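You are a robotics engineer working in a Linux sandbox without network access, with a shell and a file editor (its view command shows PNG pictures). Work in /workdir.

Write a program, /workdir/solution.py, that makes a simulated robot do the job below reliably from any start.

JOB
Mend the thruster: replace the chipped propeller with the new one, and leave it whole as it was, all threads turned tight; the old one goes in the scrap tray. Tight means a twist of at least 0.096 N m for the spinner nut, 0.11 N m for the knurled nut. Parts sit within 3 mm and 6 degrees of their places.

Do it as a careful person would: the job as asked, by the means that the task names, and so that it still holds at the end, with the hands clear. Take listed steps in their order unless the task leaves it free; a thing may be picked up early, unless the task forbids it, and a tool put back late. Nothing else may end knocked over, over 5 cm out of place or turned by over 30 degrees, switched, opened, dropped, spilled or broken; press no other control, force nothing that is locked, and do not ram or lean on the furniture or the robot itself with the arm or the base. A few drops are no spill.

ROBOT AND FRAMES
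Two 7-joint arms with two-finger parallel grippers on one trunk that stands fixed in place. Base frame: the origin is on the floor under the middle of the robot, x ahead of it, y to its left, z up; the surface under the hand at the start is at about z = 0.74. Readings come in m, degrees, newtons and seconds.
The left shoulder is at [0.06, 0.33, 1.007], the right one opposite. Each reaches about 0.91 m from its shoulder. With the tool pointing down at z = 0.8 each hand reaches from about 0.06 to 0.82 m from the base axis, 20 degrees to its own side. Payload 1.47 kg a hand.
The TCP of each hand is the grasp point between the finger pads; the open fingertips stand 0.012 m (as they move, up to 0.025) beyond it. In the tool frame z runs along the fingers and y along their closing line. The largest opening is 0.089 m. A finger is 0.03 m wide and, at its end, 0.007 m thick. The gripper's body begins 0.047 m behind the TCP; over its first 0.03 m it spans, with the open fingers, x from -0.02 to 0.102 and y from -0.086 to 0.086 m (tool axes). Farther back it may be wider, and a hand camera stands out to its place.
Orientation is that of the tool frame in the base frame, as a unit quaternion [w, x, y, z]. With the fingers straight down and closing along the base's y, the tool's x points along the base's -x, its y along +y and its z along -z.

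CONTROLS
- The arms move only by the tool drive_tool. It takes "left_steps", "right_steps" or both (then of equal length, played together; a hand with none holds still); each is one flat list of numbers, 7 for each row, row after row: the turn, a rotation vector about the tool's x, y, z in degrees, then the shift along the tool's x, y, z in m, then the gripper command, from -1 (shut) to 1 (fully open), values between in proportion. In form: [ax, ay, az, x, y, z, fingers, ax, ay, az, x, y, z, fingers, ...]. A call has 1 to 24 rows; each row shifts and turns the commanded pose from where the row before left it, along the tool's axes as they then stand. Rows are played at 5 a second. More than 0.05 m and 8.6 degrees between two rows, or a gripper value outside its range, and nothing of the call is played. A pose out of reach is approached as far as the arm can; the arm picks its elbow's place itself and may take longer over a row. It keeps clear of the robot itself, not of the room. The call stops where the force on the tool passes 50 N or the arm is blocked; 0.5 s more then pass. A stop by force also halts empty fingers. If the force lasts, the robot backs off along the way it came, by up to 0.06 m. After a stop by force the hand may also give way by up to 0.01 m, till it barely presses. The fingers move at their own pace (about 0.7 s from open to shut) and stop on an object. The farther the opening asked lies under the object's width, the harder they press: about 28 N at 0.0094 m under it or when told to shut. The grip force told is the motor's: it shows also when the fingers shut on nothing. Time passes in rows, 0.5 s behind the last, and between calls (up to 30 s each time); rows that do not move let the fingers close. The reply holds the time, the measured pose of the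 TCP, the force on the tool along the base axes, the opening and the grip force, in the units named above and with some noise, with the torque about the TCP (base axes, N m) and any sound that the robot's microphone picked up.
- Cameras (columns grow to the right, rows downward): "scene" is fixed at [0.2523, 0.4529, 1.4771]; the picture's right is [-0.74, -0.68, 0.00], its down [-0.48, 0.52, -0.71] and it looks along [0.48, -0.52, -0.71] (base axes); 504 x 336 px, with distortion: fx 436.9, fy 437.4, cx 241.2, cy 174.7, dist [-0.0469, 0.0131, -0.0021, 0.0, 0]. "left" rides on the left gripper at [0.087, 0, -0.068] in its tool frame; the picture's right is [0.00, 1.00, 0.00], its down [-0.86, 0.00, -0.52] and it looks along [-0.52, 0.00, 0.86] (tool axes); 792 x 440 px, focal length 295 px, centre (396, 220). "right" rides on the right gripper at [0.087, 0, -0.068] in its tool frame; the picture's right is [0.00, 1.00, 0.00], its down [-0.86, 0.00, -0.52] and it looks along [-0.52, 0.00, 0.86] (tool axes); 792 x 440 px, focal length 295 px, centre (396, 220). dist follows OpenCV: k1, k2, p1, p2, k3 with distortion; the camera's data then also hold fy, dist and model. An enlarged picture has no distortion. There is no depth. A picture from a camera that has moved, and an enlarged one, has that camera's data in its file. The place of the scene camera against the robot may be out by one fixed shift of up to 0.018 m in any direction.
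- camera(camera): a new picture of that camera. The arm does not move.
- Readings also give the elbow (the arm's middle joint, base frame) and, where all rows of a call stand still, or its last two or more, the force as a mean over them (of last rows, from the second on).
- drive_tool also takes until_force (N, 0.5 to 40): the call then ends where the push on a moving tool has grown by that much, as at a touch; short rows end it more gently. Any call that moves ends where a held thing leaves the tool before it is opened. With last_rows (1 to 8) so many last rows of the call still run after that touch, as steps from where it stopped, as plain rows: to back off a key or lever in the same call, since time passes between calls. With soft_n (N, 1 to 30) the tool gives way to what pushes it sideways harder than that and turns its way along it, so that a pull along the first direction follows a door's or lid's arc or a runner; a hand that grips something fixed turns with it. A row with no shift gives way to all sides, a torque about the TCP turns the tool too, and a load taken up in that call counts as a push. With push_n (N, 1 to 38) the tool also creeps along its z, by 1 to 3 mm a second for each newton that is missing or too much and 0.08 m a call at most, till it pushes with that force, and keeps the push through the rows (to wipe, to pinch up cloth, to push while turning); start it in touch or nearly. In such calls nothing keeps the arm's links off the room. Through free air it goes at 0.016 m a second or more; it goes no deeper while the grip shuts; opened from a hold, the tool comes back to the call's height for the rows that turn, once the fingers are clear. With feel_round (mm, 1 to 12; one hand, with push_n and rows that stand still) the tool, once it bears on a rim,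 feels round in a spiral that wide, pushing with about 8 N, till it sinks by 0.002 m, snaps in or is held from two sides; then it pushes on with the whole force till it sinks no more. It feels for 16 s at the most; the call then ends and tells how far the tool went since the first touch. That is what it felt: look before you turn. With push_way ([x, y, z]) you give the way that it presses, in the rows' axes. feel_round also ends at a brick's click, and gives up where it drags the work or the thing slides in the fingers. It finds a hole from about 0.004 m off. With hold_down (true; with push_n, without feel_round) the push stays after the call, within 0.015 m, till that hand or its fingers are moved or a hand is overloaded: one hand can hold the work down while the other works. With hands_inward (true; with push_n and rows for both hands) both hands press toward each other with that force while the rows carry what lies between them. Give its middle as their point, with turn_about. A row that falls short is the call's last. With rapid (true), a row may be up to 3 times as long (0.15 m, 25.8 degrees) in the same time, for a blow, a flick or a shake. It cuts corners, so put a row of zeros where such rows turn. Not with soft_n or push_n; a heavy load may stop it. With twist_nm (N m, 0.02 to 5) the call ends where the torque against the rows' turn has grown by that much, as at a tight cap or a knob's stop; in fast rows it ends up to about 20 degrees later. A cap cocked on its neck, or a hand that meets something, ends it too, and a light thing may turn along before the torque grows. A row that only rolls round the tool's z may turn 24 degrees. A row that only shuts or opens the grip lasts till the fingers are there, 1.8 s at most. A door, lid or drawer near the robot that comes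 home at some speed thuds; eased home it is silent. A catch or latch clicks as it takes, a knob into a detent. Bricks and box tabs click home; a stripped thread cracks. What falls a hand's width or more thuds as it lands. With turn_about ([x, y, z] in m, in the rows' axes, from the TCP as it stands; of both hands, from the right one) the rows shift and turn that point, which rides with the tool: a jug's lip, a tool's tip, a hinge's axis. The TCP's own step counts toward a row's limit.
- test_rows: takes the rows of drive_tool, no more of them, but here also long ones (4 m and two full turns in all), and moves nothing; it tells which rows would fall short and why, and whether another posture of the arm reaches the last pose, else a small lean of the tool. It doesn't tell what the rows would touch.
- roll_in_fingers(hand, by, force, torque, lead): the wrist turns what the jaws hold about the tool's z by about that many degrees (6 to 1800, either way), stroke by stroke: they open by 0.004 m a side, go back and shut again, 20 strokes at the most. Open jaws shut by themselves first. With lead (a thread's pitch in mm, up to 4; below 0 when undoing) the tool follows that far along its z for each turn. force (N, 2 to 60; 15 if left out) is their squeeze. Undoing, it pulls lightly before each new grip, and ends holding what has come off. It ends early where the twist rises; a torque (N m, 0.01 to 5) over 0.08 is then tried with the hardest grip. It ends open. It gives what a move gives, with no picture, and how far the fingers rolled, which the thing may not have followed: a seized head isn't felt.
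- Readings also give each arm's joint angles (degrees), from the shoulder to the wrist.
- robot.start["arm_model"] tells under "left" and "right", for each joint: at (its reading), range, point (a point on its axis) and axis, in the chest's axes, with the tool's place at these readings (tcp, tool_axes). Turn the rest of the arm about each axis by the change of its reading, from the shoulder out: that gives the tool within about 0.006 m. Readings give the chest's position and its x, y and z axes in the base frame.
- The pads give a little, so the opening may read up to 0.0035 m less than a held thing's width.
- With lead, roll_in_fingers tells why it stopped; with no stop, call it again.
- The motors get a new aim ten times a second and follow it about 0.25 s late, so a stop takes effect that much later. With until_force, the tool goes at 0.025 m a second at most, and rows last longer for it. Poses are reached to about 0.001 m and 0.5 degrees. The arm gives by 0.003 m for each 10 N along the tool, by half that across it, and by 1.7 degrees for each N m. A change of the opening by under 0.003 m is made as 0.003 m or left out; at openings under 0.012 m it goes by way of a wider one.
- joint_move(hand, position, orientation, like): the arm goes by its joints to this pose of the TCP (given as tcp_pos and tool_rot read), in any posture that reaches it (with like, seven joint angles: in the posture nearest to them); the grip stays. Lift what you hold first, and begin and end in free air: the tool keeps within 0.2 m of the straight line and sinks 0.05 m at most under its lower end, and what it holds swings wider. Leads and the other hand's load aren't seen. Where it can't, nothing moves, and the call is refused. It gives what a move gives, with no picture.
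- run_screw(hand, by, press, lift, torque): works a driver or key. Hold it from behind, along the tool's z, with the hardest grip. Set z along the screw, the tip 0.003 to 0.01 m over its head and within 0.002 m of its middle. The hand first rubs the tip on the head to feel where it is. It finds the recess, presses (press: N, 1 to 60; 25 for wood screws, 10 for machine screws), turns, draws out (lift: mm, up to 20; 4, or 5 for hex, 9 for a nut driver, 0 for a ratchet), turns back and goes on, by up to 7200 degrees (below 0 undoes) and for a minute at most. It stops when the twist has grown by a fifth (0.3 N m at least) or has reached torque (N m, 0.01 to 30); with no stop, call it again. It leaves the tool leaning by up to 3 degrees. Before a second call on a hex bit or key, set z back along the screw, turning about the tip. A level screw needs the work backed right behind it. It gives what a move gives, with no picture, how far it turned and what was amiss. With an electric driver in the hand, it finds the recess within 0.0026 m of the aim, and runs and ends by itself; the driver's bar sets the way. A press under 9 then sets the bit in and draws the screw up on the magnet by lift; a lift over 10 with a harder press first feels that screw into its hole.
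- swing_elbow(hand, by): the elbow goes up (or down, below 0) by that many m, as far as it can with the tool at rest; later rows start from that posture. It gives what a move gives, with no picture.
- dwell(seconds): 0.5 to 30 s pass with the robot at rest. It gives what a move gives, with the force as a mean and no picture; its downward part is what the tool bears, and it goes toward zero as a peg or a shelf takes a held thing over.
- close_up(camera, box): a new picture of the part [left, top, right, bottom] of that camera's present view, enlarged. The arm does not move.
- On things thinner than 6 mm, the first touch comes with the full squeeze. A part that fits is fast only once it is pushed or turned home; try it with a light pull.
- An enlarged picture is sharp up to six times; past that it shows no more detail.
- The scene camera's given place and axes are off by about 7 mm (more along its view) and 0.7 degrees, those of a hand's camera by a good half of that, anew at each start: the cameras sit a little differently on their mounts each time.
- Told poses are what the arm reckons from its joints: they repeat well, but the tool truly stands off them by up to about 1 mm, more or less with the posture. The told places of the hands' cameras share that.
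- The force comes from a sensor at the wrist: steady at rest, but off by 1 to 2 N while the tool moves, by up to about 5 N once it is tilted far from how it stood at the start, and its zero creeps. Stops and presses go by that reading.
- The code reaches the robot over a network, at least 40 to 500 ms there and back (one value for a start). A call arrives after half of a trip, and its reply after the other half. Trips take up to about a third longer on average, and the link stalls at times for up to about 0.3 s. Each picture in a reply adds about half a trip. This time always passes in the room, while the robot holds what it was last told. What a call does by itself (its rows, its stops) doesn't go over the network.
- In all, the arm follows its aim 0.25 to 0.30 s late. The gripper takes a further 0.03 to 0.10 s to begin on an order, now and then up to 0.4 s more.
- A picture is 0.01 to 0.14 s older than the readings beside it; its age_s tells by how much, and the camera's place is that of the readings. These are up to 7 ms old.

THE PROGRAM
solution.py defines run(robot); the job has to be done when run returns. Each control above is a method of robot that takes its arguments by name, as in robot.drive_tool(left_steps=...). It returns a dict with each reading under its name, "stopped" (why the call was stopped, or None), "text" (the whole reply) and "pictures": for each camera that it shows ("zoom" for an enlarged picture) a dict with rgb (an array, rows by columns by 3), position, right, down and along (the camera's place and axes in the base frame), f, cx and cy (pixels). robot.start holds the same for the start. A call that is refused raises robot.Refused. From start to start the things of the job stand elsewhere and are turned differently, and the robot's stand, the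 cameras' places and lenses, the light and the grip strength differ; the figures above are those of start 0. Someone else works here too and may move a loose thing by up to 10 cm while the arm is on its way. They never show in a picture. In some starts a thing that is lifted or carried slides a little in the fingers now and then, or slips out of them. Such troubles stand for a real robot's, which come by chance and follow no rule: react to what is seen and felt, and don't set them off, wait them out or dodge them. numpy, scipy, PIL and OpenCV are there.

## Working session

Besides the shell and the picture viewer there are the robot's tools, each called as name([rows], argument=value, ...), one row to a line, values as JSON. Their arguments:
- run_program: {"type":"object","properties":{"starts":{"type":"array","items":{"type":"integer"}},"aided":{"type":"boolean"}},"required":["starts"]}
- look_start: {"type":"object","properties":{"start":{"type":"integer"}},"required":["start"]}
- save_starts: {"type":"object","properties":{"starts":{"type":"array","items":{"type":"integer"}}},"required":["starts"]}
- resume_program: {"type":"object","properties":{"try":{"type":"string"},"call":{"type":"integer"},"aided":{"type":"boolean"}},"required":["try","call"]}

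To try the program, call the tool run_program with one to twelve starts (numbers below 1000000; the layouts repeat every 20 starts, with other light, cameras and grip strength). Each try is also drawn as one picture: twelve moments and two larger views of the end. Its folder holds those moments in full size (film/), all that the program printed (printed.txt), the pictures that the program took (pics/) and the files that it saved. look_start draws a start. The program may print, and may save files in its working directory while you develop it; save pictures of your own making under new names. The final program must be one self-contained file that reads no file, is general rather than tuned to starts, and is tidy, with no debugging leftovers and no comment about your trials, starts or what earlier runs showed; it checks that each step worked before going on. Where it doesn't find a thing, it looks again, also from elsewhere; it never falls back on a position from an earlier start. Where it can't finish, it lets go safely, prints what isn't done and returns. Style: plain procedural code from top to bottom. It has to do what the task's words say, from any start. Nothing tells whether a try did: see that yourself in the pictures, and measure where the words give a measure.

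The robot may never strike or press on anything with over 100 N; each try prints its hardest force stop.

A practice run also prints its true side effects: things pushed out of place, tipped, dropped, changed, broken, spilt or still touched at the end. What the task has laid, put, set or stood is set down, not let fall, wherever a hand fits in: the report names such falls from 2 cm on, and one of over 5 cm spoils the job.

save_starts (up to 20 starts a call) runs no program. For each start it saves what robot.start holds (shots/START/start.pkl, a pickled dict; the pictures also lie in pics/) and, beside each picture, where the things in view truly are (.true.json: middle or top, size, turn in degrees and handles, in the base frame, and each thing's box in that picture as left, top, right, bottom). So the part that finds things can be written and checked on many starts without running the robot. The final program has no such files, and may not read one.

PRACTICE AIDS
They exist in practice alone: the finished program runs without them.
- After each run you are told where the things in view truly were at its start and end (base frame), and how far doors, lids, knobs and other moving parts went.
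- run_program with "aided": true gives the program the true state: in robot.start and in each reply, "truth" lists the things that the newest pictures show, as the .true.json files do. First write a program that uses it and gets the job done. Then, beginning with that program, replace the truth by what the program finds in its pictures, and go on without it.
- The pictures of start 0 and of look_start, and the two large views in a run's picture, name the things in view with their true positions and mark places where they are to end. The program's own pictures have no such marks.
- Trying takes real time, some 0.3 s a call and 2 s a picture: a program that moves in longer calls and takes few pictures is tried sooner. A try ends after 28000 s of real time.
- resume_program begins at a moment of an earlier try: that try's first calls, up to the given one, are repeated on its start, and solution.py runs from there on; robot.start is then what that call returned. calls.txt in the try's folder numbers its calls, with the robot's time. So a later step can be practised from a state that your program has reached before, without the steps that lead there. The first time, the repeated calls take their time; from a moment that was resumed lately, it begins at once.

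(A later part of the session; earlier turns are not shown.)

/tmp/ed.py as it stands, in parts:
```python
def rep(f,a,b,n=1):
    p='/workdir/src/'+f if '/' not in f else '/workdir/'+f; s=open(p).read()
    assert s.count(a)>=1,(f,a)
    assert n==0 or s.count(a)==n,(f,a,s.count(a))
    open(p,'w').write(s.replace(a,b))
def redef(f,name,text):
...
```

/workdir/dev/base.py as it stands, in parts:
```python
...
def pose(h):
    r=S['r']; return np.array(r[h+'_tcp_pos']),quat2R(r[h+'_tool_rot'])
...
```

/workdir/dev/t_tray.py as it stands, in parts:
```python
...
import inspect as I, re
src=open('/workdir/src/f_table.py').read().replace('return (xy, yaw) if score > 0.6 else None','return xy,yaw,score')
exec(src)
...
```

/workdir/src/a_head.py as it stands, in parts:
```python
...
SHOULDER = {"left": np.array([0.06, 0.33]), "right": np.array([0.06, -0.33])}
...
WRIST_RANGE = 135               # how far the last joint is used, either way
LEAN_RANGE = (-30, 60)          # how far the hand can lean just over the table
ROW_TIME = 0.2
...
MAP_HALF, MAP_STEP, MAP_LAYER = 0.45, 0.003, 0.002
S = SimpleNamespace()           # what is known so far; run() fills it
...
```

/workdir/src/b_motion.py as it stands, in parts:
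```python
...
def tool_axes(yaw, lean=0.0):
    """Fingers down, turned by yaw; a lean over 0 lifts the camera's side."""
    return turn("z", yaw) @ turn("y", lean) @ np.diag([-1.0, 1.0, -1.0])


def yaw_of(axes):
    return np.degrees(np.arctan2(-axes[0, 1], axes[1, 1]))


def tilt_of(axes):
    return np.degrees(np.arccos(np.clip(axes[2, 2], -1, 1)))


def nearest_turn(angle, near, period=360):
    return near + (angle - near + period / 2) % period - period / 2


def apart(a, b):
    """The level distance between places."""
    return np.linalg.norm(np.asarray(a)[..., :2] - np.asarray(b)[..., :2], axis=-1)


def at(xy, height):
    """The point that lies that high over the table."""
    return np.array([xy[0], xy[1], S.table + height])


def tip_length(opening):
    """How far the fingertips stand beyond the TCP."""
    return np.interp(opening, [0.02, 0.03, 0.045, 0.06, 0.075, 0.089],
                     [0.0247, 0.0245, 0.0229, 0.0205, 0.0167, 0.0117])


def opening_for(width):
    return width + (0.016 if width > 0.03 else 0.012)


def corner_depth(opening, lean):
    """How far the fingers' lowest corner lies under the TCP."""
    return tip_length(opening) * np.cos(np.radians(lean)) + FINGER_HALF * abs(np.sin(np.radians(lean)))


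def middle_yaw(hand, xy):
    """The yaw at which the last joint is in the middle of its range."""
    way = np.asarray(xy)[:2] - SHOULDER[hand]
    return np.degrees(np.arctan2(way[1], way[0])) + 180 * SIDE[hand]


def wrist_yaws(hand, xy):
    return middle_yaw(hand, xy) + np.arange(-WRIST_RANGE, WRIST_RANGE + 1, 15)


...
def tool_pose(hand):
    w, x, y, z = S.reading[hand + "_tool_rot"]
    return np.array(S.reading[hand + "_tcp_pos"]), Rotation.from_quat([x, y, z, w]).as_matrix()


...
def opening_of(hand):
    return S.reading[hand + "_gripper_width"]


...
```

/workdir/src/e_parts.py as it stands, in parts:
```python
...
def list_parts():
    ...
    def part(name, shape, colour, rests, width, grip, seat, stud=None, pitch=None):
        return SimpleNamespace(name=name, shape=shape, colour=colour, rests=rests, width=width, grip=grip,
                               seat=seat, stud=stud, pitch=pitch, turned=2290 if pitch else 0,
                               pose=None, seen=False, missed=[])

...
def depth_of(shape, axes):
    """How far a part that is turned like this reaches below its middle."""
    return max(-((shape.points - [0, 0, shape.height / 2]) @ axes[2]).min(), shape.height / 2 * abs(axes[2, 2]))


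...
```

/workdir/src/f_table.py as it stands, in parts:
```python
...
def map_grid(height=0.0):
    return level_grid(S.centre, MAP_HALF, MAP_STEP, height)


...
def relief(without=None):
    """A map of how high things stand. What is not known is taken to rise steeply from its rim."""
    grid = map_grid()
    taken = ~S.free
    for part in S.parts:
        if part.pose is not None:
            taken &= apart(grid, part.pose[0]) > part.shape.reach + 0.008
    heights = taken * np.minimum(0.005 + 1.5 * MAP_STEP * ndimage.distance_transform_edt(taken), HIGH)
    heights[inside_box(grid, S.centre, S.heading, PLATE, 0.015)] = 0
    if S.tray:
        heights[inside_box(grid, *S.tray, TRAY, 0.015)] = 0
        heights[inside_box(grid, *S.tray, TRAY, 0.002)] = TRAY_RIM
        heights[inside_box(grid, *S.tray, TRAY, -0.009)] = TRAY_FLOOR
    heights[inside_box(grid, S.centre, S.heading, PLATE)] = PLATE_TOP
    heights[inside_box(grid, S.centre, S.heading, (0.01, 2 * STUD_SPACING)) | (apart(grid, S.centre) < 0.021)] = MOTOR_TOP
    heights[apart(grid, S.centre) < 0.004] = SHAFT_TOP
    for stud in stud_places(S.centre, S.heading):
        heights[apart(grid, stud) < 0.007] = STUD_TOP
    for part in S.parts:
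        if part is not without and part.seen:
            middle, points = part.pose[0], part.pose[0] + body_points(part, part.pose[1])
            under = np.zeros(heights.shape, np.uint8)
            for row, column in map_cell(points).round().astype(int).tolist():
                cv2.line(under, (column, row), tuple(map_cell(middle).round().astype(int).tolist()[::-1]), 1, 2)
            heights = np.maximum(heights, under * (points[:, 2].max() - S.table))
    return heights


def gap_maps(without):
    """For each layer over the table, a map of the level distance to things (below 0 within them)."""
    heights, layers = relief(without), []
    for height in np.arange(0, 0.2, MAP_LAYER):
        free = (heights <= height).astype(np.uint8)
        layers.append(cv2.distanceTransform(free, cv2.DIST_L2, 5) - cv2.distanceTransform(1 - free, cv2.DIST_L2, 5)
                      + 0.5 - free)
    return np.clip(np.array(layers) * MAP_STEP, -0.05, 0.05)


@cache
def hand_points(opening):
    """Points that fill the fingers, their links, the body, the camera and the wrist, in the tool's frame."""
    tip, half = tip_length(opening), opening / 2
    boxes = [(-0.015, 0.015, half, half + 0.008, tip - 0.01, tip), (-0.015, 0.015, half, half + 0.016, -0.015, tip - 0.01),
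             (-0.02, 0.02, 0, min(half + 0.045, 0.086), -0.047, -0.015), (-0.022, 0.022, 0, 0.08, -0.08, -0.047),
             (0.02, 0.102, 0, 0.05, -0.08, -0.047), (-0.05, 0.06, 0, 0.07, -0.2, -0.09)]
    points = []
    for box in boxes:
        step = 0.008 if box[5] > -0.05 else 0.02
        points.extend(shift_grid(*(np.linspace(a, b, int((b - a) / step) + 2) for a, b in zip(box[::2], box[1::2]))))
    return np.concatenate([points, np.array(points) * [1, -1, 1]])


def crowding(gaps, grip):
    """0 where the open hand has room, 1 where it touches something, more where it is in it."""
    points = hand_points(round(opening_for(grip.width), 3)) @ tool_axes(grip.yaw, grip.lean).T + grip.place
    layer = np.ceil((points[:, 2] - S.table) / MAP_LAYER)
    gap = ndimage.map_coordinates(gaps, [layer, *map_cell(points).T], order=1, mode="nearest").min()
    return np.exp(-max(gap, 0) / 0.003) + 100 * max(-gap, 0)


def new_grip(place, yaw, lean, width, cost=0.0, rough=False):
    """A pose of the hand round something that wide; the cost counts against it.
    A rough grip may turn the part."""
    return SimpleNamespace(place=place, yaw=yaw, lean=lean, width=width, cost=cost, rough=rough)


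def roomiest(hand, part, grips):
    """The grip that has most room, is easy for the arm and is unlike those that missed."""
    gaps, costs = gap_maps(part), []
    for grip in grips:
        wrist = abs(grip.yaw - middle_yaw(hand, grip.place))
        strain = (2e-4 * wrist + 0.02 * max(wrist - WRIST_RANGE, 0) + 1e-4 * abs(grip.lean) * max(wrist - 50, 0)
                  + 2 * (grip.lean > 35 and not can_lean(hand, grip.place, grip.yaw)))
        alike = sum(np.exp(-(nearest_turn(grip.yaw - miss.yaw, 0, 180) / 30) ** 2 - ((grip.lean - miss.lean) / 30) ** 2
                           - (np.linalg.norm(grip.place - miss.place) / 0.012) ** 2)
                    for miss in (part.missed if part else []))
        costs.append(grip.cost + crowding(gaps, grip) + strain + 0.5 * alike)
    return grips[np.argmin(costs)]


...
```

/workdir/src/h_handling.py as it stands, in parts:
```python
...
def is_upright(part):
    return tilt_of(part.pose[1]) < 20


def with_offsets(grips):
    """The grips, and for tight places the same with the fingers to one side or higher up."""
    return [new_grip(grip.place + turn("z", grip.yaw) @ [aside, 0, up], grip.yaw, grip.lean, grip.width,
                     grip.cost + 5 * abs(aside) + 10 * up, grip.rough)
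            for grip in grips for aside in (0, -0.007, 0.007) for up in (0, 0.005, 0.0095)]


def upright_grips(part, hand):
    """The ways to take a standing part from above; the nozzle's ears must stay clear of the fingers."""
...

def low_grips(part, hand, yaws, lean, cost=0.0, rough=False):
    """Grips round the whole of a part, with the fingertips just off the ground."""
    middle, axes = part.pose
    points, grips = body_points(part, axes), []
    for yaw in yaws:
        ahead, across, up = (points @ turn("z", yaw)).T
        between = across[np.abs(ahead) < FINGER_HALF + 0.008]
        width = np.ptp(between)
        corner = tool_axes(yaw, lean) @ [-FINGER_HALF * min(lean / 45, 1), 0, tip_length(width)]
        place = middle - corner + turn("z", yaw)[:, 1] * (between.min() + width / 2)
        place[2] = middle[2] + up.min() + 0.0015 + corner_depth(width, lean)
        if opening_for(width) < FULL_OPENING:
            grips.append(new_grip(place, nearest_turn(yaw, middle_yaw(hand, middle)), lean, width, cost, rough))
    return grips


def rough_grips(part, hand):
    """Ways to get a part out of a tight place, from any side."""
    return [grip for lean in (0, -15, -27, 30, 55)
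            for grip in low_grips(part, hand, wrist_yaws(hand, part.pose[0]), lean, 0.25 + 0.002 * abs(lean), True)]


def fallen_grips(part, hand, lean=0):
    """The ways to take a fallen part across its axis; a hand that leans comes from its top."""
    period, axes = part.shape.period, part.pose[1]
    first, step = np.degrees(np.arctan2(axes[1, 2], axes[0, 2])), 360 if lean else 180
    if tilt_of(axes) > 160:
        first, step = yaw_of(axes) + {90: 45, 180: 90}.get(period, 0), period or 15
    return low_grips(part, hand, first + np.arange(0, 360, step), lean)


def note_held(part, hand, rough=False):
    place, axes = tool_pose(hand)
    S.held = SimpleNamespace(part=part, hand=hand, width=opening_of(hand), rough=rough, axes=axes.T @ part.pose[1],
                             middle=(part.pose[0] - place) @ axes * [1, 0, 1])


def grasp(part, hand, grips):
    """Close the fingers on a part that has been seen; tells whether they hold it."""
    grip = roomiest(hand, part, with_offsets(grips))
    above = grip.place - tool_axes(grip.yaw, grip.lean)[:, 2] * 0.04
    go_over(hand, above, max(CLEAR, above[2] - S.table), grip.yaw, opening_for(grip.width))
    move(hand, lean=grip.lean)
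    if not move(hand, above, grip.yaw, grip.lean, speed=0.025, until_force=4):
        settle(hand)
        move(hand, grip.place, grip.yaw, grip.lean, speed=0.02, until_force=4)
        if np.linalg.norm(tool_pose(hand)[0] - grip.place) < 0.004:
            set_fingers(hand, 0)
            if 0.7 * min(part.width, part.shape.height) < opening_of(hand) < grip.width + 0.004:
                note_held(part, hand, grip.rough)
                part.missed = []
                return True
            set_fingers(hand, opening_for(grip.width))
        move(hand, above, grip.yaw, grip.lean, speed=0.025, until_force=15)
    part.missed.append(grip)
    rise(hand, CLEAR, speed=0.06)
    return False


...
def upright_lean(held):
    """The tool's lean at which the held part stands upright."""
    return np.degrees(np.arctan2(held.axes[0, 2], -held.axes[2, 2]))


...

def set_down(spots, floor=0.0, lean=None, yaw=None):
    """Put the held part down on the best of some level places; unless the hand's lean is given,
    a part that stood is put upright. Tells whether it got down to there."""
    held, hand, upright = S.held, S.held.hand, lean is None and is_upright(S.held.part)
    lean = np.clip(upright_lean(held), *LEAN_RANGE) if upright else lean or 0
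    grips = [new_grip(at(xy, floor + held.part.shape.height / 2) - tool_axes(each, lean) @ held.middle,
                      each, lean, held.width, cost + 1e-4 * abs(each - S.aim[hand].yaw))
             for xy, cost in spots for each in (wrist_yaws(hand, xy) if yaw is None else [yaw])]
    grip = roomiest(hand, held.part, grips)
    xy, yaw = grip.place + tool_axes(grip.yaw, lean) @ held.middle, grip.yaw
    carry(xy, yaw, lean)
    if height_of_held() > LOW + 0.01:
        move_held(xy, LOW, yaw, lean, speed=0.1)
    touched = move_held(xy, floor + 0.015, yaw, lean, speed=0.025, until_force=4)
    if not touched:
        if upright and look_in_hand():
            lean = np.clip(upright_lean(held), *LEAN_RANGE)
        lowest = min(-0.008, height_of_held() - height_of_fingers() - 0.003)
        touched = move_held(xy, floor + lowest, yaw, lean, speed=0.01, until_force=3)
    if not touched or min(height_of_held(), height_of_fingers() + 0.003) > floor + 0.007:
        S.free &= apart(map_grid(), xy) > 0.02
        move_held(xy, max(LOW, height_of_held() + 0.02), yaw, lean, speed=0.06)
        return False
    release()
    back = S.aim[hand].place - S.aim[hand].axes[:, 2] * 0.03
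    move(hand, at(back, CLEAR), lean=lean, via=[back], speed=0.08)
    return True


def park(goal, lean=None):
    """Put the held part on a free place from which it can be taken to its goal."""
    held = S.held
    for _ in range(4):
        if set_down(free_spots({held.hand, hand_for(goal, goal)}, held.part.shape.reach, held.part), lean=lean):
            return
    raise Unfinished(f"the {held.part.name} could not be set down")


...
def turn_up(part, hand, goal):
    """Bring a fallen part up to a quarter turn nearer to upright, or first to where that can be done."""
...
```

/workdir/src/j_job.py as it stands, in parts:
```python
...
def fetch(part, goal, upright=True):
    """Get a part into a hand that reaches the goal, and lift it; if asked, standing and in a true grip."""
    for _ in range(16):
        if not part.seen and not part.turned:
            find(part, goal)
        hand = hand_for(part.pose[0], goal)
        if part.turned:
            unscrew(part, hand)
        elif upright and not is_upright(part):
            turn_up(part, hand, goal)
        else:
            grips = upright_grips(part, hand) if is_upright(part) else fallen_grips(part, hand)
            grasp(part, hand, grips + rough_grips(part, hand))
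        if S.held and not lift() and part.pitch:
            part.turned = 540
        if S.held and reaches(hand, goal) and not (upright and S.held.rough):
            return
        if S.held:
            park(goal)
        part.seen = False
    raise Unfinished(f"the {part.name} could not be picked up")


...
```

```bash
cd /workdir && cat > /tmp/e1.py <<'EOF'
exec(open('/workdir/dev/ed.py').read())
rep('a_head.py','LEAN_RANGE = (-30, 60) ','LEAN_RANGE = (-30, 40) ')
redef('b_motion.py','can_lean','''
def strain(hand, grip):
    """How hard a pose is for the arm; over 1 where it would have to throw its elbow over."""
    wrist = abs(grip.yaw - middle_yaw(hand, grip.place))
    reach = apart(grip.place - 0.27 * tool_axes(grip.yaw, grip.lean)[:, 2], SHOULDER[hand])
    beyond = max(wrist - WRIST_RANGE + 0.8 * max(grip.lean, 0), 0)
    return 2e-4 * wrist + 0.02 * beyond + 2 * (abs(grip.lean) > 10 and not 0.27 < reach < 0.7)
''')
rep('e_parts.py','missed=[])','tried=[])')
rep('f_table.py','''    taken = ~S.free
''','''    taken = ~S.free
    taken[:S.free.any(axis=1).argmax()] = False
''')
rep('f_table.py','''"""A map of how high things stand. What is not known is taken to rise steeply from its rim."""''',
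 '''"""A map of how high things stand. From the table's front edge on, what is not known
    is taken to rise steeply from its rim."""''')
redef('f_table.py','gap_maps','''
def gap_maps(without):
    """For each layer over the table, a map of the level distance to things (below 0 within them)."""
    heights, layers = relief(without), []
    if without and without.seen:
        middle, axes = without.pose
        own = apart(map_grid(), middle) < without.shape.radius
        heights[own] = np.minimum(heights[own], max(middle[2] - S.table - depth_of(without.shape, axes) - 0.002, 0))
    for height in np.arange(0, 0.2, MAP_LAYER):
        free = (heights <= height).astype(np.uint8)
        layers.append(cv2.distanceTransform(free, cv2.DIST_L2, 5) - cv2.distanceTransform(1 - free, cv2.DIST_L2, 5)
                      + 0.5 - free)
    return np.clip(np.array(layers) * MAP_STEP, -0.05, 0.05)
''')
rep('f_table.py','''def hand_points(opening):
    """Points that fill the fingers, their links, the body, the camera and the wrist, in the tool's frame."""
    tip, half = tip_length(opening), opening / 2
    boxes = [(-0.015, 0.015, half, half + 0.008, tip - 0.01, tip), (-0.015, 0.015, half, half + 0.016, -0.015, tip - 0.01),
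             (-0.02, 0.02, 0, min(half + 0.045, 0.086), -0.047, -0.015), (-0.022, 0.022, 0, 0.08, -0.08, -0.047),
''','''def hand_points(width):
    """Points in the tool's frame that fill the fingers as they close to that width,
    their links, the body, the camera and the wrist."""
    tip, shut, wide = tip_length(width), width / 2 - 0.003, opening_for(width) / 2
    boxes = [(-0.015, 0.015, shut, wide + 0.008, tip - 0.01, tip),
             (-0.015, 0.015, shut, wide + 0.016, -0.015, tip - 0.01),
             (-0.02, 0.02, 0, min(wide + 0.045, 0.086), -0.047, -0.015), (-0.022, 0.022, 0, 0.08, -0.08, -0.047),
''')
rep('f_table.py','hand_points(round(opening_for(grip.width), 3))','hand_points(round(grip.width, 3))')
rep('f_table.py','step = 0.008 if box[5] > -0.05 else 0.02','step = 0.006 if box[5] > 0 else 0.008 if box[5] > -0.05 else 0.02')
redef('f_table.py','new_grip','''
def new_grip(place, yaw, lean, width, cost=0.0, rough=False, then=None):
    """A pose of the hand round something that wide; the cost counts against it.
    A rough grip may turn the part; then: the lean at which the part is to be put down again."""
    return SimpleNamespace(place=place, yaw=yaw, lean=lean, width=width, cost=cost, rough=rough, then=then)
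''')
redef('f_table.py','roomiest','''
def roomiest(hand, part, grips):
    """The grip that has most room, is easy for the arm and is unlike those tried before."""
    gaps, costs = gap_maps(part), []
    for grip in grips:
        alike = sum(np.exp(-(nearest_turn(grip.yaw - old.yaw, 0, 180) / 30) ** 2 - ((grip.lean - old.lean) / 30) ** 2
                           - (np.linalg.norm(grip.place - old.place) / 0.012) ** 2)
                    for old in (part.tried if part else []))
        costs.append(grip.cost + crowding(gaps, grip) + strain(hand, grip) + 0.5 * alike)
    return grips[np.argmin(costs)]
''')
rep('h_handling.py','grip.cost + 5 * abs(aside) + 10 * up, grip.rough)','grip.cost + 5 * abs(aside) + 10 * up, grip.rough, grip.then)')
rep('h_handling.py','def low_grips(part, hand, yaws, lean, cost=0.0, rough=False):','def low_grips(part, hand, yaws, lean, cost, **kind):')
rep('h_handling.py','lean, width, cost, rough))','lean, width, cost, **kind))')
redef('h_handling.py','rough_grips','''
def rough_grips(part, hand, cost):
    """Ways to get a part out of a tight place, from any side."""
    yaws = wrist_yaws(hand, part.pose[0])
    return [grip for lean in (0, -15, -27, 20, 40)
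            for grip in low_grips(part, hand, yaws, lean, cost + 0.002 * abs(lean), rough=True)]
''')
redef('h_handling.py','fallen_grips','''
def yaws_across(part, step):
    """The yaws at which the fingers close across a fallen part's axis, from the side of its top on."""
    period, axes = part.shape.period, part.pose[1]
    if tilt_of(axes) > 160:
        return yaw_of(axes) + {90: 45, 180: 90}.get(period, 0) + np.arange(0, 360, period or 15)
    return np.degrees(np.arctan2(axes[1, 2], axes[0, 2])) + np.arange(0, 360, step)


def turning_grips(part, hand):
    """Grips from which the hand can lean a fallen part up to 70 degrees nearer to upright."""
    share = min(tilt_of(part.pose[1]) / 70, 1)
    return [grip for lean, then, side, cost in ((40, -30, 0, 0), (-30, 40, 180, 0.03), (0, 50, 180, 0.1))
            for grip in low_grips(part, hand, yaws_across(part, 360) + side, lean * share, cost, then=then * share)]


def ways_to_take(part, hand, upright):
    """All grips for a part as it lies; if it is wanted upright, those that bring that about are best."""
    if is_upright(part):
        return upright_grips(part, hand) + rough_grips(part, hand, 0.25)
    cost = 0.3 * upright
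    grips = low_grips(part, hand, yaws_across(part, 180), 0, cost) + rough_grips(part, hand, cost + 0.25)
    return grips + turning_grips(part, hand) if upright else grips
''')
redef('h_handling.py','note_held','''
def note_held(part, hand, rough=False, then=None):
    place, axes = tool_pose(hand)
    S.held = SimpleNamespace(part=part, hand=hand, width=opening_of(hand), rough=rough, then=then,
                             middle=(part.pose[0] - place) @ axes * [1, 0, 1], axes=axes.T @ part.pose[1])
''')
rep('h_handling.py','''    above = grip.place - tool_axes''','''    part.tried.append(grip)
    above = grip.place - tool_axes''')
rep('h_handling.py','''                note_held(part, hand, grip.rough)
                part.missed = []
''','''                note_held(part, hand, grip.rough, grip.then)
''')
rep('h_handling.py','''    part.missed.append(grip)
''','')
redef('h_handling.py','lay_out','')
redef('h_handling.py','turn_up','')
rep('h_handling.py','''def set_down(spots, floor=0.0, lean=None, yaw=None):
    """Put the held part down on the best of some level places; unless the hand's lean is given,
    a part that stood is put upright. Tells whether it got down to there."""
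    held, hand, upright = S.held, S.held.hand, lean is None and is_upright(S.held.part)
    lean = np.clip(upright_lean(held), *LEAN_RANGE) if upright else lean or 0
    grips = [new_grip(at(xy, floor + held.part.shape.height / 2) - tool_axes(each, lean) @ held.middle,
                      each, lean, held.width, cost + 1e-4 * abs(each - S.aim[hand].yaw))
             for xy, cost in spots for each in (wrist_yaws(hand, xy) if yaw is None else [yaw])]
''','''def set_down(spots, floor=0.0):
    """Put the held part down on the best of some level places; tells whether it got down to there.
    A part that stood is put upright; one that lies is laid crosswise to the arm, ready for turning up."""
    held, hand, upright = S.held, S.held.hand, is_upright(S.held.part)
    lean = np.clip(upright_lean(held), *LEAN_RANGE) if upright else held.then or 0
    crosswise, grips = not upright and held.then is None, []
    for xy, cost in spots:
        for yaw in wrist_yaws(hand, xy):
            axes = tool_axes(yaw, lean)
            place = at(xy, floor + depth_of(held.part.shape, axes @ held.axes)) - axes @ held.middle
            place[2] = max(place[2], S.table + floor + 0.001 + corner_depth(held.width, lean))
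            grips.append(new_grip(place, yaw, lean, held.width, cost + 1e-4 * abs(yaw - S.aim[hand].yaw)
                                  + 1e-3 * crosswise * abs(abs(yaw - middle_yaw(hand, xy)) - 90)))
''')
rep('h_handling.py','def park(goal, lean=None):','def park(goal):')
rep('h_handling.py','held.part), lean=lean):','held.part)):')
rep('j_job.py','''        elif upright and not is_upright(part):
            turn_up(part, hand, goal)
        else:
            grips = upright_grips(part, hand) if is_upright(part) else fallen_grips(part, hand)
            grasp(part, hand, grips + rough_grips(part, hand))
''','''        else:
            grasp(part, hand, ways_to_take(part, hand, upright))
''')
rep('j_job.py','and not (upright and S.held.rough):','and (not upright or is_upright(part) and not S.held.rough):')
EOF
python3 /tmp/e1.py && ./build.sh dev/tail_none.py && python3 -m pyflakes solution.py 2>/dev/null | head; grep -n "can_lean\|missed\|fallen_grips\|turn_up\|lay_out" src/*.py
```

```text
(no output)
```

run_program(starts=[41,42,43,44])

```text
start 41: the program ran to its end; ended at 1644 s after 824 calls; force stops 0; side effects: none; picture: runs/015_start41/film.png
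truly, at the start (base frame, m): new propeller middle [0.479, -0.013, 0.753], turned 108.0 degrees; propeller nozzle middle [0.535, -0.12, 0.808], turned -90.0 degrees; spinner nut middle [0.535, -0.12, 0.834], turned -90.0 degrees; knurled nut middle [0.535, -0.074, 0.836], turned -90.0 degrees; knurled nut middle [0.535, -0.166, 0.836], turned -90.0 degrees; chipped propeller middle [0.535, -0.12, 0.809], turned -90.0 degrees; scrap top [0.555, -0.29, 0.744], turned -90.0 degrees; cell tester middle [0.491, -0.462, 0.772], turned -76.0 degrees; grease pot middle [0.423, -0.462, 0.763], turned -83.0 degrees; shaft oiler middle [0.355, -0.462, 0.781], turned -97.0 degrees; scrap tray middle [0.555, -0.29, 0.755], turned -90.0 degrees; receiver battery middle [0.559, -0.462, 0.768], turned -104.0 degrees; spares case middle [0.627, -0.462, 0.763], turned -90.0 degrees; green plug middle [0.411, 0.231, 0.746], turned -179.0 degrees; yellow plug middle [0.351, 0.298, 0.747], turned -179.0 degrees; blue plug middle [0.531, 0.241, 0.746], turned -179.0 degrees
truly, at the end (base frame, m): new propeller middle [0.535, -0.12, 0.809], turned 90.0 degrees; propeller nozzle middle [0.536, -0.12, 0.808], turned -90.0 degrees; spinner nut middle [0.535, -0.12, 0.834], turned -1.0 degrees; knurled nut middle [0.535, -0.074, 0.836], turned 23.0 degrees; knurled nut middle [0.535, -0.166, 0.836], turned 12.0 degrees; chipped propeller middle [0.556, -0.288, 0.757], turned -153.0 degrees; scrap top [0.555, -0.29, 0.744], turned -90.0 degrees; shaft oiler middle [0.355, -0.462, 0.781], turned -97.0 degrees; grease pot middle [0.423, -0.462, 0.763], turned -83.0 degrees; yellow plug middle [0.351, 0.298, 0.747], turned -179.0 degrees; cell tester middle [0.491, -0.462, 0.772], turned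 -76.0 degrees; green plug middle [0.411, 0.231, 0.746], turned -179.0 degrees; receiver battery middle [0.559, -0.462, 0.768], turned -104.0 degrees; scrap tray middle [0.555, -0.29, 0.755], turned -90.0 degrees; blue plug middle [0.531, 0.241, 0.746], turned -179.0 degrees; pond caddy middle [0.445, -0.662, 0.755], turned -90.0 degrees
The thruster is mended.

start 42: the program ran to its end; ended at 1566 s after 808 calls; force stops 0; side effects: none; picture: runs/015_start42/film.png
truly, at the start (base frame, m): new propeller middle [0.392, 0.172, 0.753], turned 45.0 degrees; propeller nozzle middle [0.485, -0.07, 0.808], turned -90.0 degrees; spinner nut middle [0.485, -0.07, 0.834], turned -90.0 degrees; knurled nut middle [0.485, -0.024, 0.836], turned -90.0 degrees; knurled nut middle [0.485, -0.116, 0.836], turned -90.0 degrees; chipped propeller middle [0.485, -0.07, 0.809], turned -90.0 degrees; scrap top [0.482, -0.203, 0.744], turned 14.0 degrees; scrap tray middle [0.482, -0.203, 0.755], turned 14.0 degrees; blue plug middle [0.481, 0.291, 0.746], turned -179.0 degrees; green plug middle [0.361, 0.281, 0.746], turned -179.0 degrees; cell tester middle [0.441, -0.412, 0.772], turned -76.0 degrees; grease pot middle [0.373, -0.412, 0.763], turned -83.0 degrees; receiver battery middle [0.509, -0.412, 0.768], turned -104.0 degrees; shaft oiler middle [0.305, -0.412, 0.781], turned -97.0 degrees; leaflet middle [0.704, -0.051, 0.873], turned -81.0 degrees; spares case middle [0.577, -0.412, 0.763], turned -90.0 degrees
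truly, at the end (base frame, m): new propeller middle [0.485, -0.07, 0.809], turned 2.0 degrees; propeller nozzle middle [0.485, -0.069, 0.808], turned -90.0 degrees; spinner nut middle [0.485, -0.07, 0.834], turned 52.0 degrees; knurled nut middle [0.485, -0.024, 0.836], turned -27.0 degrees; knurled nut middle [0.485, -0.116, 0.836], turned 13.0 degrees; chipped propeller middle [0.483, -0.202, 0.757], turned -124.0 degrees; scrap top [0.482, -0.203, 0.744], turned 14.0 degrees; shaft oiler middle [0.305, -0.412, 0.781], turned -97.0 degrees; grease pot middle [0.373, -0.412, 0.763], turned -83.0 degrees; cell tester middle [0.441, -0.412, 0.772], turned -76.0 degrees; yellow plug middle [0.301, 0.348, 0.747], turned -179.0 degrees; red plug middle [0.419, 0.438, 0.747], turned -1.0 degrees; green plug middle [0.361, 0.281, 0.746], turned -179.0 degrees; receiver battery middle [0.509, -0.412, 0.768], turned -104.0 degrees; blue plug middle [0.481, 0.291, 0.746], turned -179.0 degrees; pond caddy middle [0.395, -0.612, 0.755], turned -90.0 degrees
The thruster is mended.

start 43: the program ran to its end; ended at 1438 s after 731 calls; force stops 0; side effects: none; picture: runs/015_start43/film.png
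truly, at the start (base frame, m): new propeller middle [0.582, 0.063, 0.753], turned -25.0 degrees; propeller nozzle middle [0.485, -0.02, 0.808], turned -90.0 degrees; spinner nut middle [0.485, -0.02, 0.834], turned -90.0 degrees; knurled nut middle [0.485, 0.026, 0.836], turned -90.0 degrees; knurled nut middle [0.485, -0.066, 0.836], turned -90.0 degrees; chipped propeller middle [0.485, -0.02, 0.809], turned -90.0 degrees; scrap top [0.476, -0.142, 0.744], turned -6.0 degrees; shaft oiler middle [0.305, -0.362, 0.781], turned -97.0 degrees; green plug middle [0.361, 0.331, 0.746], turned -179.0 degrees; grease pot middle [0.373, -0.362, 0.763], turned -83.0 degrees; scrap tray middle [0.476, -0.142, 0.755], turned -6.0 degrees; cell tester middle [0.441, -0.362, 0.772], turned -76.0 degrees; blue plug middle [0.481, 0.341, 0.746], turned -179.0 degrees; receiver battery middle [0.509, -0.362, 0.768], turned -104.0 degrees; yellow plug middle [0.301, 0.398, 0.747], turned -179.0 degrees
truly, at the end (base frame, m): new propeller middle [0.485, -0.02, 0.809], turned 3.0 degrees; propeller nozzle middle [0.486, -0.02, 0.808], turned -90.0 degrees; spinner nut middle [0.485, -0.02, 0.834], turned 11.0 degrees; knurled nut middle [0.485, 0.026, 0.836], turned 16.0 degrees; knurled nut middle [0.485, -0.066, 0.836], turned 10.0 degrees; chipped propeller middle [0.476, -0.14, 0.757], turned 153.0 degrees; scrap top [0.476, -0.142, 0.744], turned -6.0 degrees; shaft oiler middle [0.305, -0.362, 0.781], turned -97.0 degrees; grease pot middle [0.373, -0.362, 0.763], turned -83.0 degrees; cell tester middle [0.441, -0.362, 0.772], turned -76.0 degrees; yellow plug middle [0.301, 0.398, 0.747], turned -179.0 degrees; green plug middle [0.361, 0.331, 0.746], turned -179.0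 degrees; red plug middle [0.419, 0.488, 0.747], turned -1.0 degrees; receiver battery middle [0.509, -0.362, 0.768], turned -104.0 degrees; blue plug middle [0.481, 0.341, 0.746], turned -179.0 degrees; pond caddy middle [0.395, -0.562, 0.755], turned -90.0 degrees
The thruster is mended.

start 44: the program ran to its end; ended at 1607 s after 786 calls; force stops 0; side effects: none; picture: runs/015_start44/film.png
truly, at the start (base frame, m): new propeller middle [0.412, 0.028, 0.753], turned 11.0 degrees; propeller nozzle middle [0.485, 0.08, 0.808], turned -90.0 degrees; spinner nut middle [0.485, 0.08, 0.834], turned -90.0 degrees; knurled nut middle [0.485, 0.126, 0.836], turned -90.0 degrees; knurled nut middle [0.485, 0.034, 0.836], turned -90.0 degrees; chipped propeller middle [0.485, 0.08, 0.809], turned -90.0 degrees; scrap top [0.505, -0.09, 0.744], turned -90.0 degrees; cell tester middle [0.441, -0.262, 0.772], turned -76.0 degrees; scrap tray middle [0.505, -0.09, 0.755], turned -90.0 degrees; receiver battery middle [0.509, -0.262, 0.768], turned -104.0 degrees; grease pot middle [0.373, -0.262, 0.763], turned -83.0 degrees; shaft oiler middle [0.305, -0.262, 0.781], turned -97.0 degrees; spares case middle [0.577, -0.262, 0.763], turned -90.0 degrees; green plug middle [0.361, 0.431, 0.746], turned -179.0 degrees; blue plug middle [0.481, 0.441, 0.746], turned -179.0 degrees; yellow plug middle [0.301, 0.498, 0.747], turned -179.0 degrees
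truly, at the end (base frame, m): new propeller middle [0.485, 0.08, 0.809], turned 92.0 degrees; propeller nozzle middle [0.486, 0.079, 0.808], turned -90.0 degrees; spinner nut middle [0.485, 0.08, 0.834], turned -25.0 degrees; knurled nut middle [0.485, 0.126, 0.836], turned 14.0 degrees; knurled nut middle [0.485, 0.034, 0.836], turned 2.0 degrees; chipped propeller middle [0.504, -0.09, 0.757], turned -128.0 degrees; scrap top [0.505, -0.09, 0.744], turned -90.0 degrees; green plug middle [0.361, 0.431, 0.746], turned -179.0 degrees; shaft oiler middle [0.305, -0.262, 0.781], turned -97.0 degrees; pond caddy middle [0.395, -0.462, 0.755], turned -90.0 degrees; yellow plug middle [0.301, 0.498, 0.747], turned -179.0 degrees; grease pot middle [0.373, -0.262, 0.763], turned -83.0 degrees; cell tester middle [0.441, -0.262, 0.772], turned -76.0 degrees; blue plug middle [0.481, 0.441, 0.746], turned -179.0 degrees; receiver battery middle [0.509, -0.262, 0.768], turned -104.0 degrees; red plug middle [0.419, 0.588, 0.747], turned -1.0 degrees
The thruster is mended.
```

```bash
cd /workdir && cp solution.py /tmp/sol_015.py && cat > dev/rep.sh <<'EOF'
#!/bin/sh
# rep.sh 'runs/015_*': short report for each run
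for r in $1; do echo "== $r"; grep -E '^<' $r/log.txt | grep -E 'RAISED|tighten|screw_down|(grasp|lift|set_down|put_on|is_seated|calibrate) -> False|Traceback' | sed 's/ cpu .*//; s/np.float64//g; s/  */ /g; s/^< *//; s/screw_down -> /sd /; s/tighten -> /T/' | cut -c1-90 | tr '\n' ';'; echo; done
EOF
chmod +x dev/rep.sh; dev/rep.sh 'runs/015_*'; cat dev/slips.py | head -30; python3 dev/slips.py 'runs/015*'; ls runs/015_start41; du -sh runs; df -h /workdir | tail -1
```

```text
== runs/015_start41
lift RAISED Slipped();fetch RAISED Slipped();lift RAISED Slipped();fetch RAISED Slipped();T0.2;sd True turned [0, 0, 0, 2180, 0, 0];T0.21;sd True turned [2193, 0, 0, 2180, 0, 0];T0.21;sd True turned [2193, 2196, 0, 2180, 0, 0];
== runs/015_start42
T0.23;sd True turned [0, 0, 0, 2178, 0, 0];T0.2;sd True turned [2257, 0, 0, 2178, 0, 0];grasp -> False;T0.2;sd True turned [2257, 2203, 0, 2178, 0, 0];
== runs/015_start43
T0.21;sd True turned [0, 0, 0, 2183, 0, 0];T0.24;sd True turned [2205, 0, 0, 2183, 0, 0];T0.23;sd True turned [2205, 2182, 0, 2183, 0, 0];
== runs/015_start44
lift RAISED Slipped();fetch RAISED Slipped();T0.2;sd True turned [0, 0, 0, 2166, 0, 0];grasp -> False;T0.23;sd True turned [2190, 0, 0, 2166, 0, 0];T0.21;sd True turned [2190, 2200, 0, 2166, 0, 0];
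import sys,re,glob
for f in sorted(sum([glob.glob(a+'/log.txt') for a in sys.argv[1:]],[])):
    L=open(f).read().split('\n'); last=-9
    for i,l in enumerate(L):
        if 'RAISED Slipped' in l:
            if i-last>1:
                mv=[x for x in L[max(0,i-60):i] if x.lstrip().startswith('#') or ' drive ' in x][-2:]
                part=[x for x in L[:i] if re.match(r'>\s*fetch',x)][-1].split('(')[1].split(',')[0]
                print(f.split('/')[1],part,l.split()[0:2],' || '.join(re.sub(r' y-?\d.*','',m.strip()) for m in mv))
            last=i
015_start41 spinner nut ['<', 'lift'] #431  852.3 drive r n1 [ 449.6 -304.4  777.6] || #432  853.8 drive r n9 [ 448.8 -304.8  791.5]
015_start41 spinner nut ['<', 'lift'] #449  889.5 drive r n9 [ 450.3 -304.2  816.8] || #450  890.6 drive r n1 [ 450.2 -304.2  819.6]
015_start44 spinner nut ['<', 'lift'] #408  823.3 drive l n1 [ 399.3 -107.6  780. ] || #409  824.8 drive l n9 [ 398.3 -108.4  787.2]
calls.txt
film
film.png
free106.png
free23.png
free4.png
free42.png
free46.png
log.txt
pics
printed.txt
solution.py
views.pkl
4.0G	runs
/dev/vda        252G  5.5G   76G   7% /
```

View /workdir/runs/015_start41/film.png

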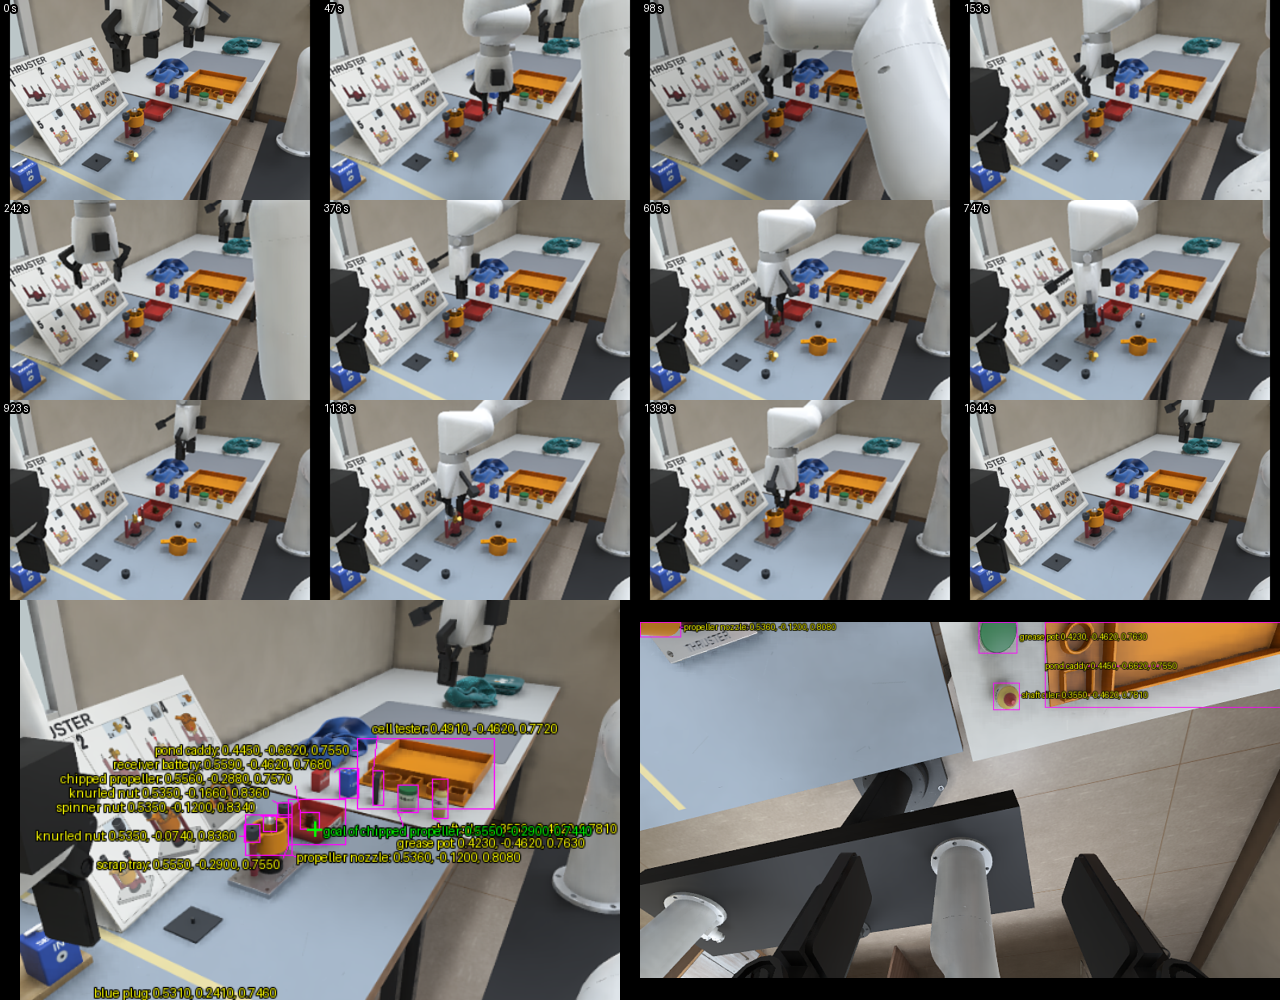

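```bash
cd /workdir && grep -n "tighten\|screw_down" runs/015_start42/log.txt | cut -c1-100; python3 - <<'EOF'
import re
for run in ('015_start42',):
    L=open(f'/workdir/runs/{run}/log.txt').read().split('\n')
    for i,l in enumerate(L):
        if re.match(r'> *tighten',l):
            print('--',l)
            for x in L[i-6:i+16]:
                m=re.search(r'#(\d+) +(\S+) (\w+) \w (n\d+) \[(.*?)\] y(\S+).*F (\[.*?\]) Mz (\S+) w (\S+) .*q \[.*?\](.*)',x)
                if m: print(m[1],m[4],m[5].split()[-1],m[6],m[7],m[8],m[9],m[10][:70])
                elif x.startswith('<'): print(x[:60]); break
EOF
```

```text
572:>  screw_down() t=893
607:>    tighten(spinner nut, right) t=980
617:<    tighten -> 0.23 cpu 0.0
620:<  screw_down -> True turned [0, 0, 0, 2178, 0, 0] cpu 0.1
734:>  screw_down() t=1141
770:>    tighten(knurled nut, right) t=1236
780:<    tighten -> 0.2 cpu 0.0
783:<  screw_down -> True turned [2257, 0, 0, 2178, 0, 0] cpu 0.1
900:>  screw_down() t=1402
935:>    tighten(knurled nut, right) t=1485
952:<    tighten -> 0.2 cpu 0.0
955:<  screw_down -> True turned [2257, 2203, 0, 2178, 0, 0] cpu 0.1
-- >    tighten(spinner nut, right) t=980
499 n1 851. -13.4 [0.2, 0.7, 0.2] -0.01 0.0187  
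500 n12 849.9 76.2 [0.3, 1.0, 0.3] 0.02 0.0187  
501 n1 849.9 76.4 [0.2, 0.7, 0.2] 0.0 0.032  
502 n13 848.4 -13.6 [0.4, 1.0, 0.2] 0.0 0.032  
503 n1 848.4 -13.6 [0.0, 1.4, 0.2] -0.01 0.0187  
504 n12 847.5 88.9 [-1.1, 2.9, 0.1] -0.12 0.0187  STOP 12 (right hand): the torque grew by the amount asked; the comman
505 n1 847.6 89.6 [0.1, 0.9, 0.3] 0.0 0.032  
506 n11 848.8 -58.4 [0.1, 1.1, -0.1] 0.01 0.032  
507 n1 848.6 -58.6 [0.4, 0.9, 0.2] 0.01 0.0197  
508 n1 848.6 -61.3 [0.4, 1.0, 0.0] 0.12 0.0197  
509 n1 848.6 -64.3 [0.1, 0.9, -0.2] 0.17 0.0197  
510 n1 848.6 -67.2 [0.2, 1.0, 0.1] 0.15 0.0197  
511 n1 848.6 -70.2 [0.0, 1.2, 0.3] 0.16 0.0197  
512 n1 848.6 -73.2 [0.6, 1.0, 0.2] 0.23 0.0197  
513 n1 848.6 -76.4 [0.4, 1.7, 0.0] 0.23 0.0201  
<    tighten -> 0.23 cpu 0.0
-- >    tighten(knurled nut, right) t=1236
620 n1 855.3 -18.4 [4.8, 12.0, -0.2] 0.0 0.0204  
621 n12 854.9 71.8 [4.6, 10.7, 0.0] 0.02 0.0204  
622 n1 855. 71.8 [0.5, 1.8, -0.1] 0.01 0.0343  
623 n13 855.2 -18.6 [0.4, 1.5, 0.4] 0.01 0.0343  
624 n1 855.4 -18.3 [4.3, 10.4, -0.1] 0.01 0.0204  
625 n12 855. 139.9 [0.3, 2.1, 0.4] -0.04 0.0204  STOP 11 (right hand): the torque grew by the amount asked; the comman
626 n1 855. 140.0 [0.1, 1.8, -0.1] 0.01 0.0337  
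627 n8 855.1 -62.9 [0.6, 2.2, 0.2] 0.01 0.0337  
628 n1 855.3 -63.0 [0.9, 2.1, 0.1] -0.01 0.0221  
629 n1 855.3 -66.1 [-0.4, 1.5, 1.1] 0.11 0.0221  
630 n1 855.3 -69.1 [-0.2, 1.8, 0.2] 0.1 0.0221  
631 n1 855.3 -71.6 [-0.1, 1.1, 0.6] 0.19 0.0221  
632 n1 855.3 -74.7 [0.0, 1.5, 0.3] 0.19 0.0221  
633 n1 855.3 -77.9 [1.9, 2.2, -0.1] 0.22 0.0221  
634 n1 855.3 -80.8 [0.6, 2.2, -0.2] 0.2 0.0221  
<    tighten -> 0.2 cpu 0.0
-- >    tighten(knurled nut, right) t=1485
752 n1 856. -9.5 [-0.2, 1.4, 0.1] 0.01 0.0204  
753 n12 855.4 80.6 [-0.3, 1.9, -0.2] 0.03 0.0204  
754 n1 855.4 80.3 [-0.1, 1.9, -0.4] 0.02 0.0337  
755 n13 855.2 -8.7 [-0.1, 1.9, -0.3] 0.0 0.0337  
756 n1 855.2 -8.9 [0.5, 2.5, 0.1] 0.0 0.0204  
757 n12 854.9 108.3 [-1.4, 2.6, 0.2] -0.07 0.0204  STOP 12 (right hand): the torque grew by the amount asked; the comman
758 n1 854.9 108.6 [0.1, 1.8, -0.3] 0.01 0.0337  
759 n10 854.5 -53.6 [0.2, 1.8, -0.1] 0.01 0.0337  
760 n1 854.7 -53.9 [0.0, 1.6, -0.1] -0.01 0.0221  
761 n1 854.7 -56.5 [-0.3, 1.0, 0.4] 0.08 0.0221  
762 n1 854.6 -59.6 [-0.3, 1.2, 0.5] 0.06 0.0221  
763 n1 854.6 -62.9 [0.2, 1.9, -0.1] 0.08 0.0221  
764 n1 854.6 -65.3 [-0.7, 1.3, 0.5] 0.12 0.0221  
765 n1 854.6 -68.7 [-0.4, 1.1, 0.7] 0.16 0.0221  
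766 n1 854.6 -71.3 [0.8, 2.6, -0.2] 0.2 0.0221  
767 n1 854.4 -74.3 [0.2, 2.7, -0.3] 0.13 0.0218  
768 n1 854.2 -77.7 [0.0, 2.1, 0.1] 0.08 0.0218  
769 n1 854. -80.8 [2.1, 3.8, -2.9] 0.04 0.0211  
770 n1 853.9 -83.6 [1.5, 2.9, -2.9] 0.08 0.0211  
771 n1 853.8 -86.6 [-1.5, 0.7, -1.2] 0.02 0.0207  
772 n1 853.8 -89.4 [0.5, 2.4, -2.5] 0.18 0.0207  
```

```bash
cd /workdir && for r in 42 44; do grep -n -B12 "grasp -> False" runs/015_start$r/log.txt | sed 's/  */ /g' | cut -c1-210; done; grep -h "sound\|heard\|click\|thud\|crack" runs/015_*/log.txt | sed 's/.*q \[[^]]*\]//' | sort | uniq -c
```

```text
816-< inspect -> True cpu 4.8
817-< find -> None cpu 4.8
818-> grasp(knurled nut, right, [ns,ns,ns,ns]) t=1282
819-> roomiest(right, knurled nut, [ns,ns,ns,ns]) t=1282
820-< roomiest -> ns [371.6 -3. 773.9] wrist 15 lean 0 w 22.0 cost 0.05 crowd 0.00 rough False cpu 1.4
821- #658 1290.4 drive r n6 [371.7 -3.1 889.8] y-118.9 l0.1 r-0.1 F [0.3, 1.8, 0.0] Mz 0.01 w 0.0343 0.1 q [ 26 2 21 128 -1 50 -14] 
822- #659 1294.5 drive r n16 [371.1 -2.9 814.1] y-118.6 l0.0 r-0.3 F [0.4, 1.9, -0.1] Mz 0.01 w 0.0343 0.1 q [ 30 11 16 132 -5 38 -12] 
823- #661 1299.0 drive r n11 [371.5 -3. 773.8] y-118.7 l0.0 r-0.3 F [0.3, 1.6, 0.0] Mz 0.02 w 0.0343 0.1 q [ 31 17 15 132 -8 32 -9] 
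824- #662 1300.3 drive r n1 [371.5 -2.9 774. ] y-118.6 l0.1 r-0.1 F [0.3, 1.8, -0.1] Mz 0.03 w 0.0 20.6 q [ 31 17 15 133 -8 31 -9] 
825- #663 1301.8 drive r n1 [371.5 -2.9 774. ] y-118.6 l0.1 r-0.1 F [0.4, 1.8, -0.1] Mz 0.02 w 0.034 0.1 q [ 31 17 15 133 -8 31 -9] 
826- #664 1304.4 drive r n9 [371.6 -2.6 813.9] y-118.7 l0.1 r-0.1 F [0.1, 1.7, -0.1] Mz 0.01 w 0.034 0.0 q [ 30 11 16 132 -5 38 -12] 
827- #665 1306.7 drive r n7 [371.5 -2.7 889. ] y-118.6 l0.1 r-0.1 F [0.7, 2.1, -0.1] Mz 0.0 w 0.034 0.0 q [ 29 2 17 128 -1 50 -14] 
828:< grasp -> False cpu 1.4
634-< inspect -> True cpu 4.4
635-< find -> None cpu 4.4
636-> grasp(nozzle, left, [ns,ns,ns,ns]) t=1020
637-> roomiest(left, nozzle, [ns,ns,ns,ns]) t=1020
638-< roomiest -> ns [326.3 114.1 779.4] wrist 0 lean 0 w 58.0 cost 0.00 crowd 0.00 rough False cpu 1.1
639- #505 1027.9 drive l n6 [326.3 113.8 889. ] y141.0 l-0.0 r-0.1 F [0.0, 0.3, 0.7] Mz -0.01 w 0.0741 0.1 q [ 24 -19 15 149 6 49 -5] 
640- #506 1031.7 drive l n14 [326.2 114.5 819.8] y141.2 l-0.0 r-0.1 F [-0.3, -0.1, 0.2] Mz 0.0 w 0.0741 0.1 q [ 23 -9 16 154 4 35 -3] 
641- #508 1036.3 drive l n11 [326.4 113.7 779.7] y141.2 l-0.0 r-0.1 F [0.1, 0.0, 0.1] Mz 0.0 w 0.0741 0.1 q [ 22 -1 17 155 0 26 0] 
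642- #509 1038.0 drive l n1 [326.4 113.7 779.8] y141.2 l-0.0 r-0.1 F [0.1, 0.1, 0.2] Mz 0.0 w 0.0 22.2 q [ 22 -1 17 155 0 26 0] 
643- #510 1040.1 drive l n1 [326.4 113.7 779.8] y141.2 l-0.0 r-0.1 F [0.2, 0.0, 0.1] Mz 0.0 w 0.0741 0.0 q [ 22 -1 17 155 0 26 0] 
644- #511 1042.9 drive l n9 [326.3 114.6 819.5] y141.2 l-0.0 r-0.1 F [0.2, -0.2, -0.1] Mz 0.0 w 0.0741 0.1 q [ 23 -9 16 154 4 35 -3] 
645- #512 1045.2 drive l n6 [325.5 113.9 888.5] y141.2 l-0.0 r-0.1 F [0.3, 0.3, -0.1] Mz -0.01 w 0.0741 0.1 q [ 24 -19 15 149 6 49 -5] 
646:< grasp -> False cpu 1.2
```

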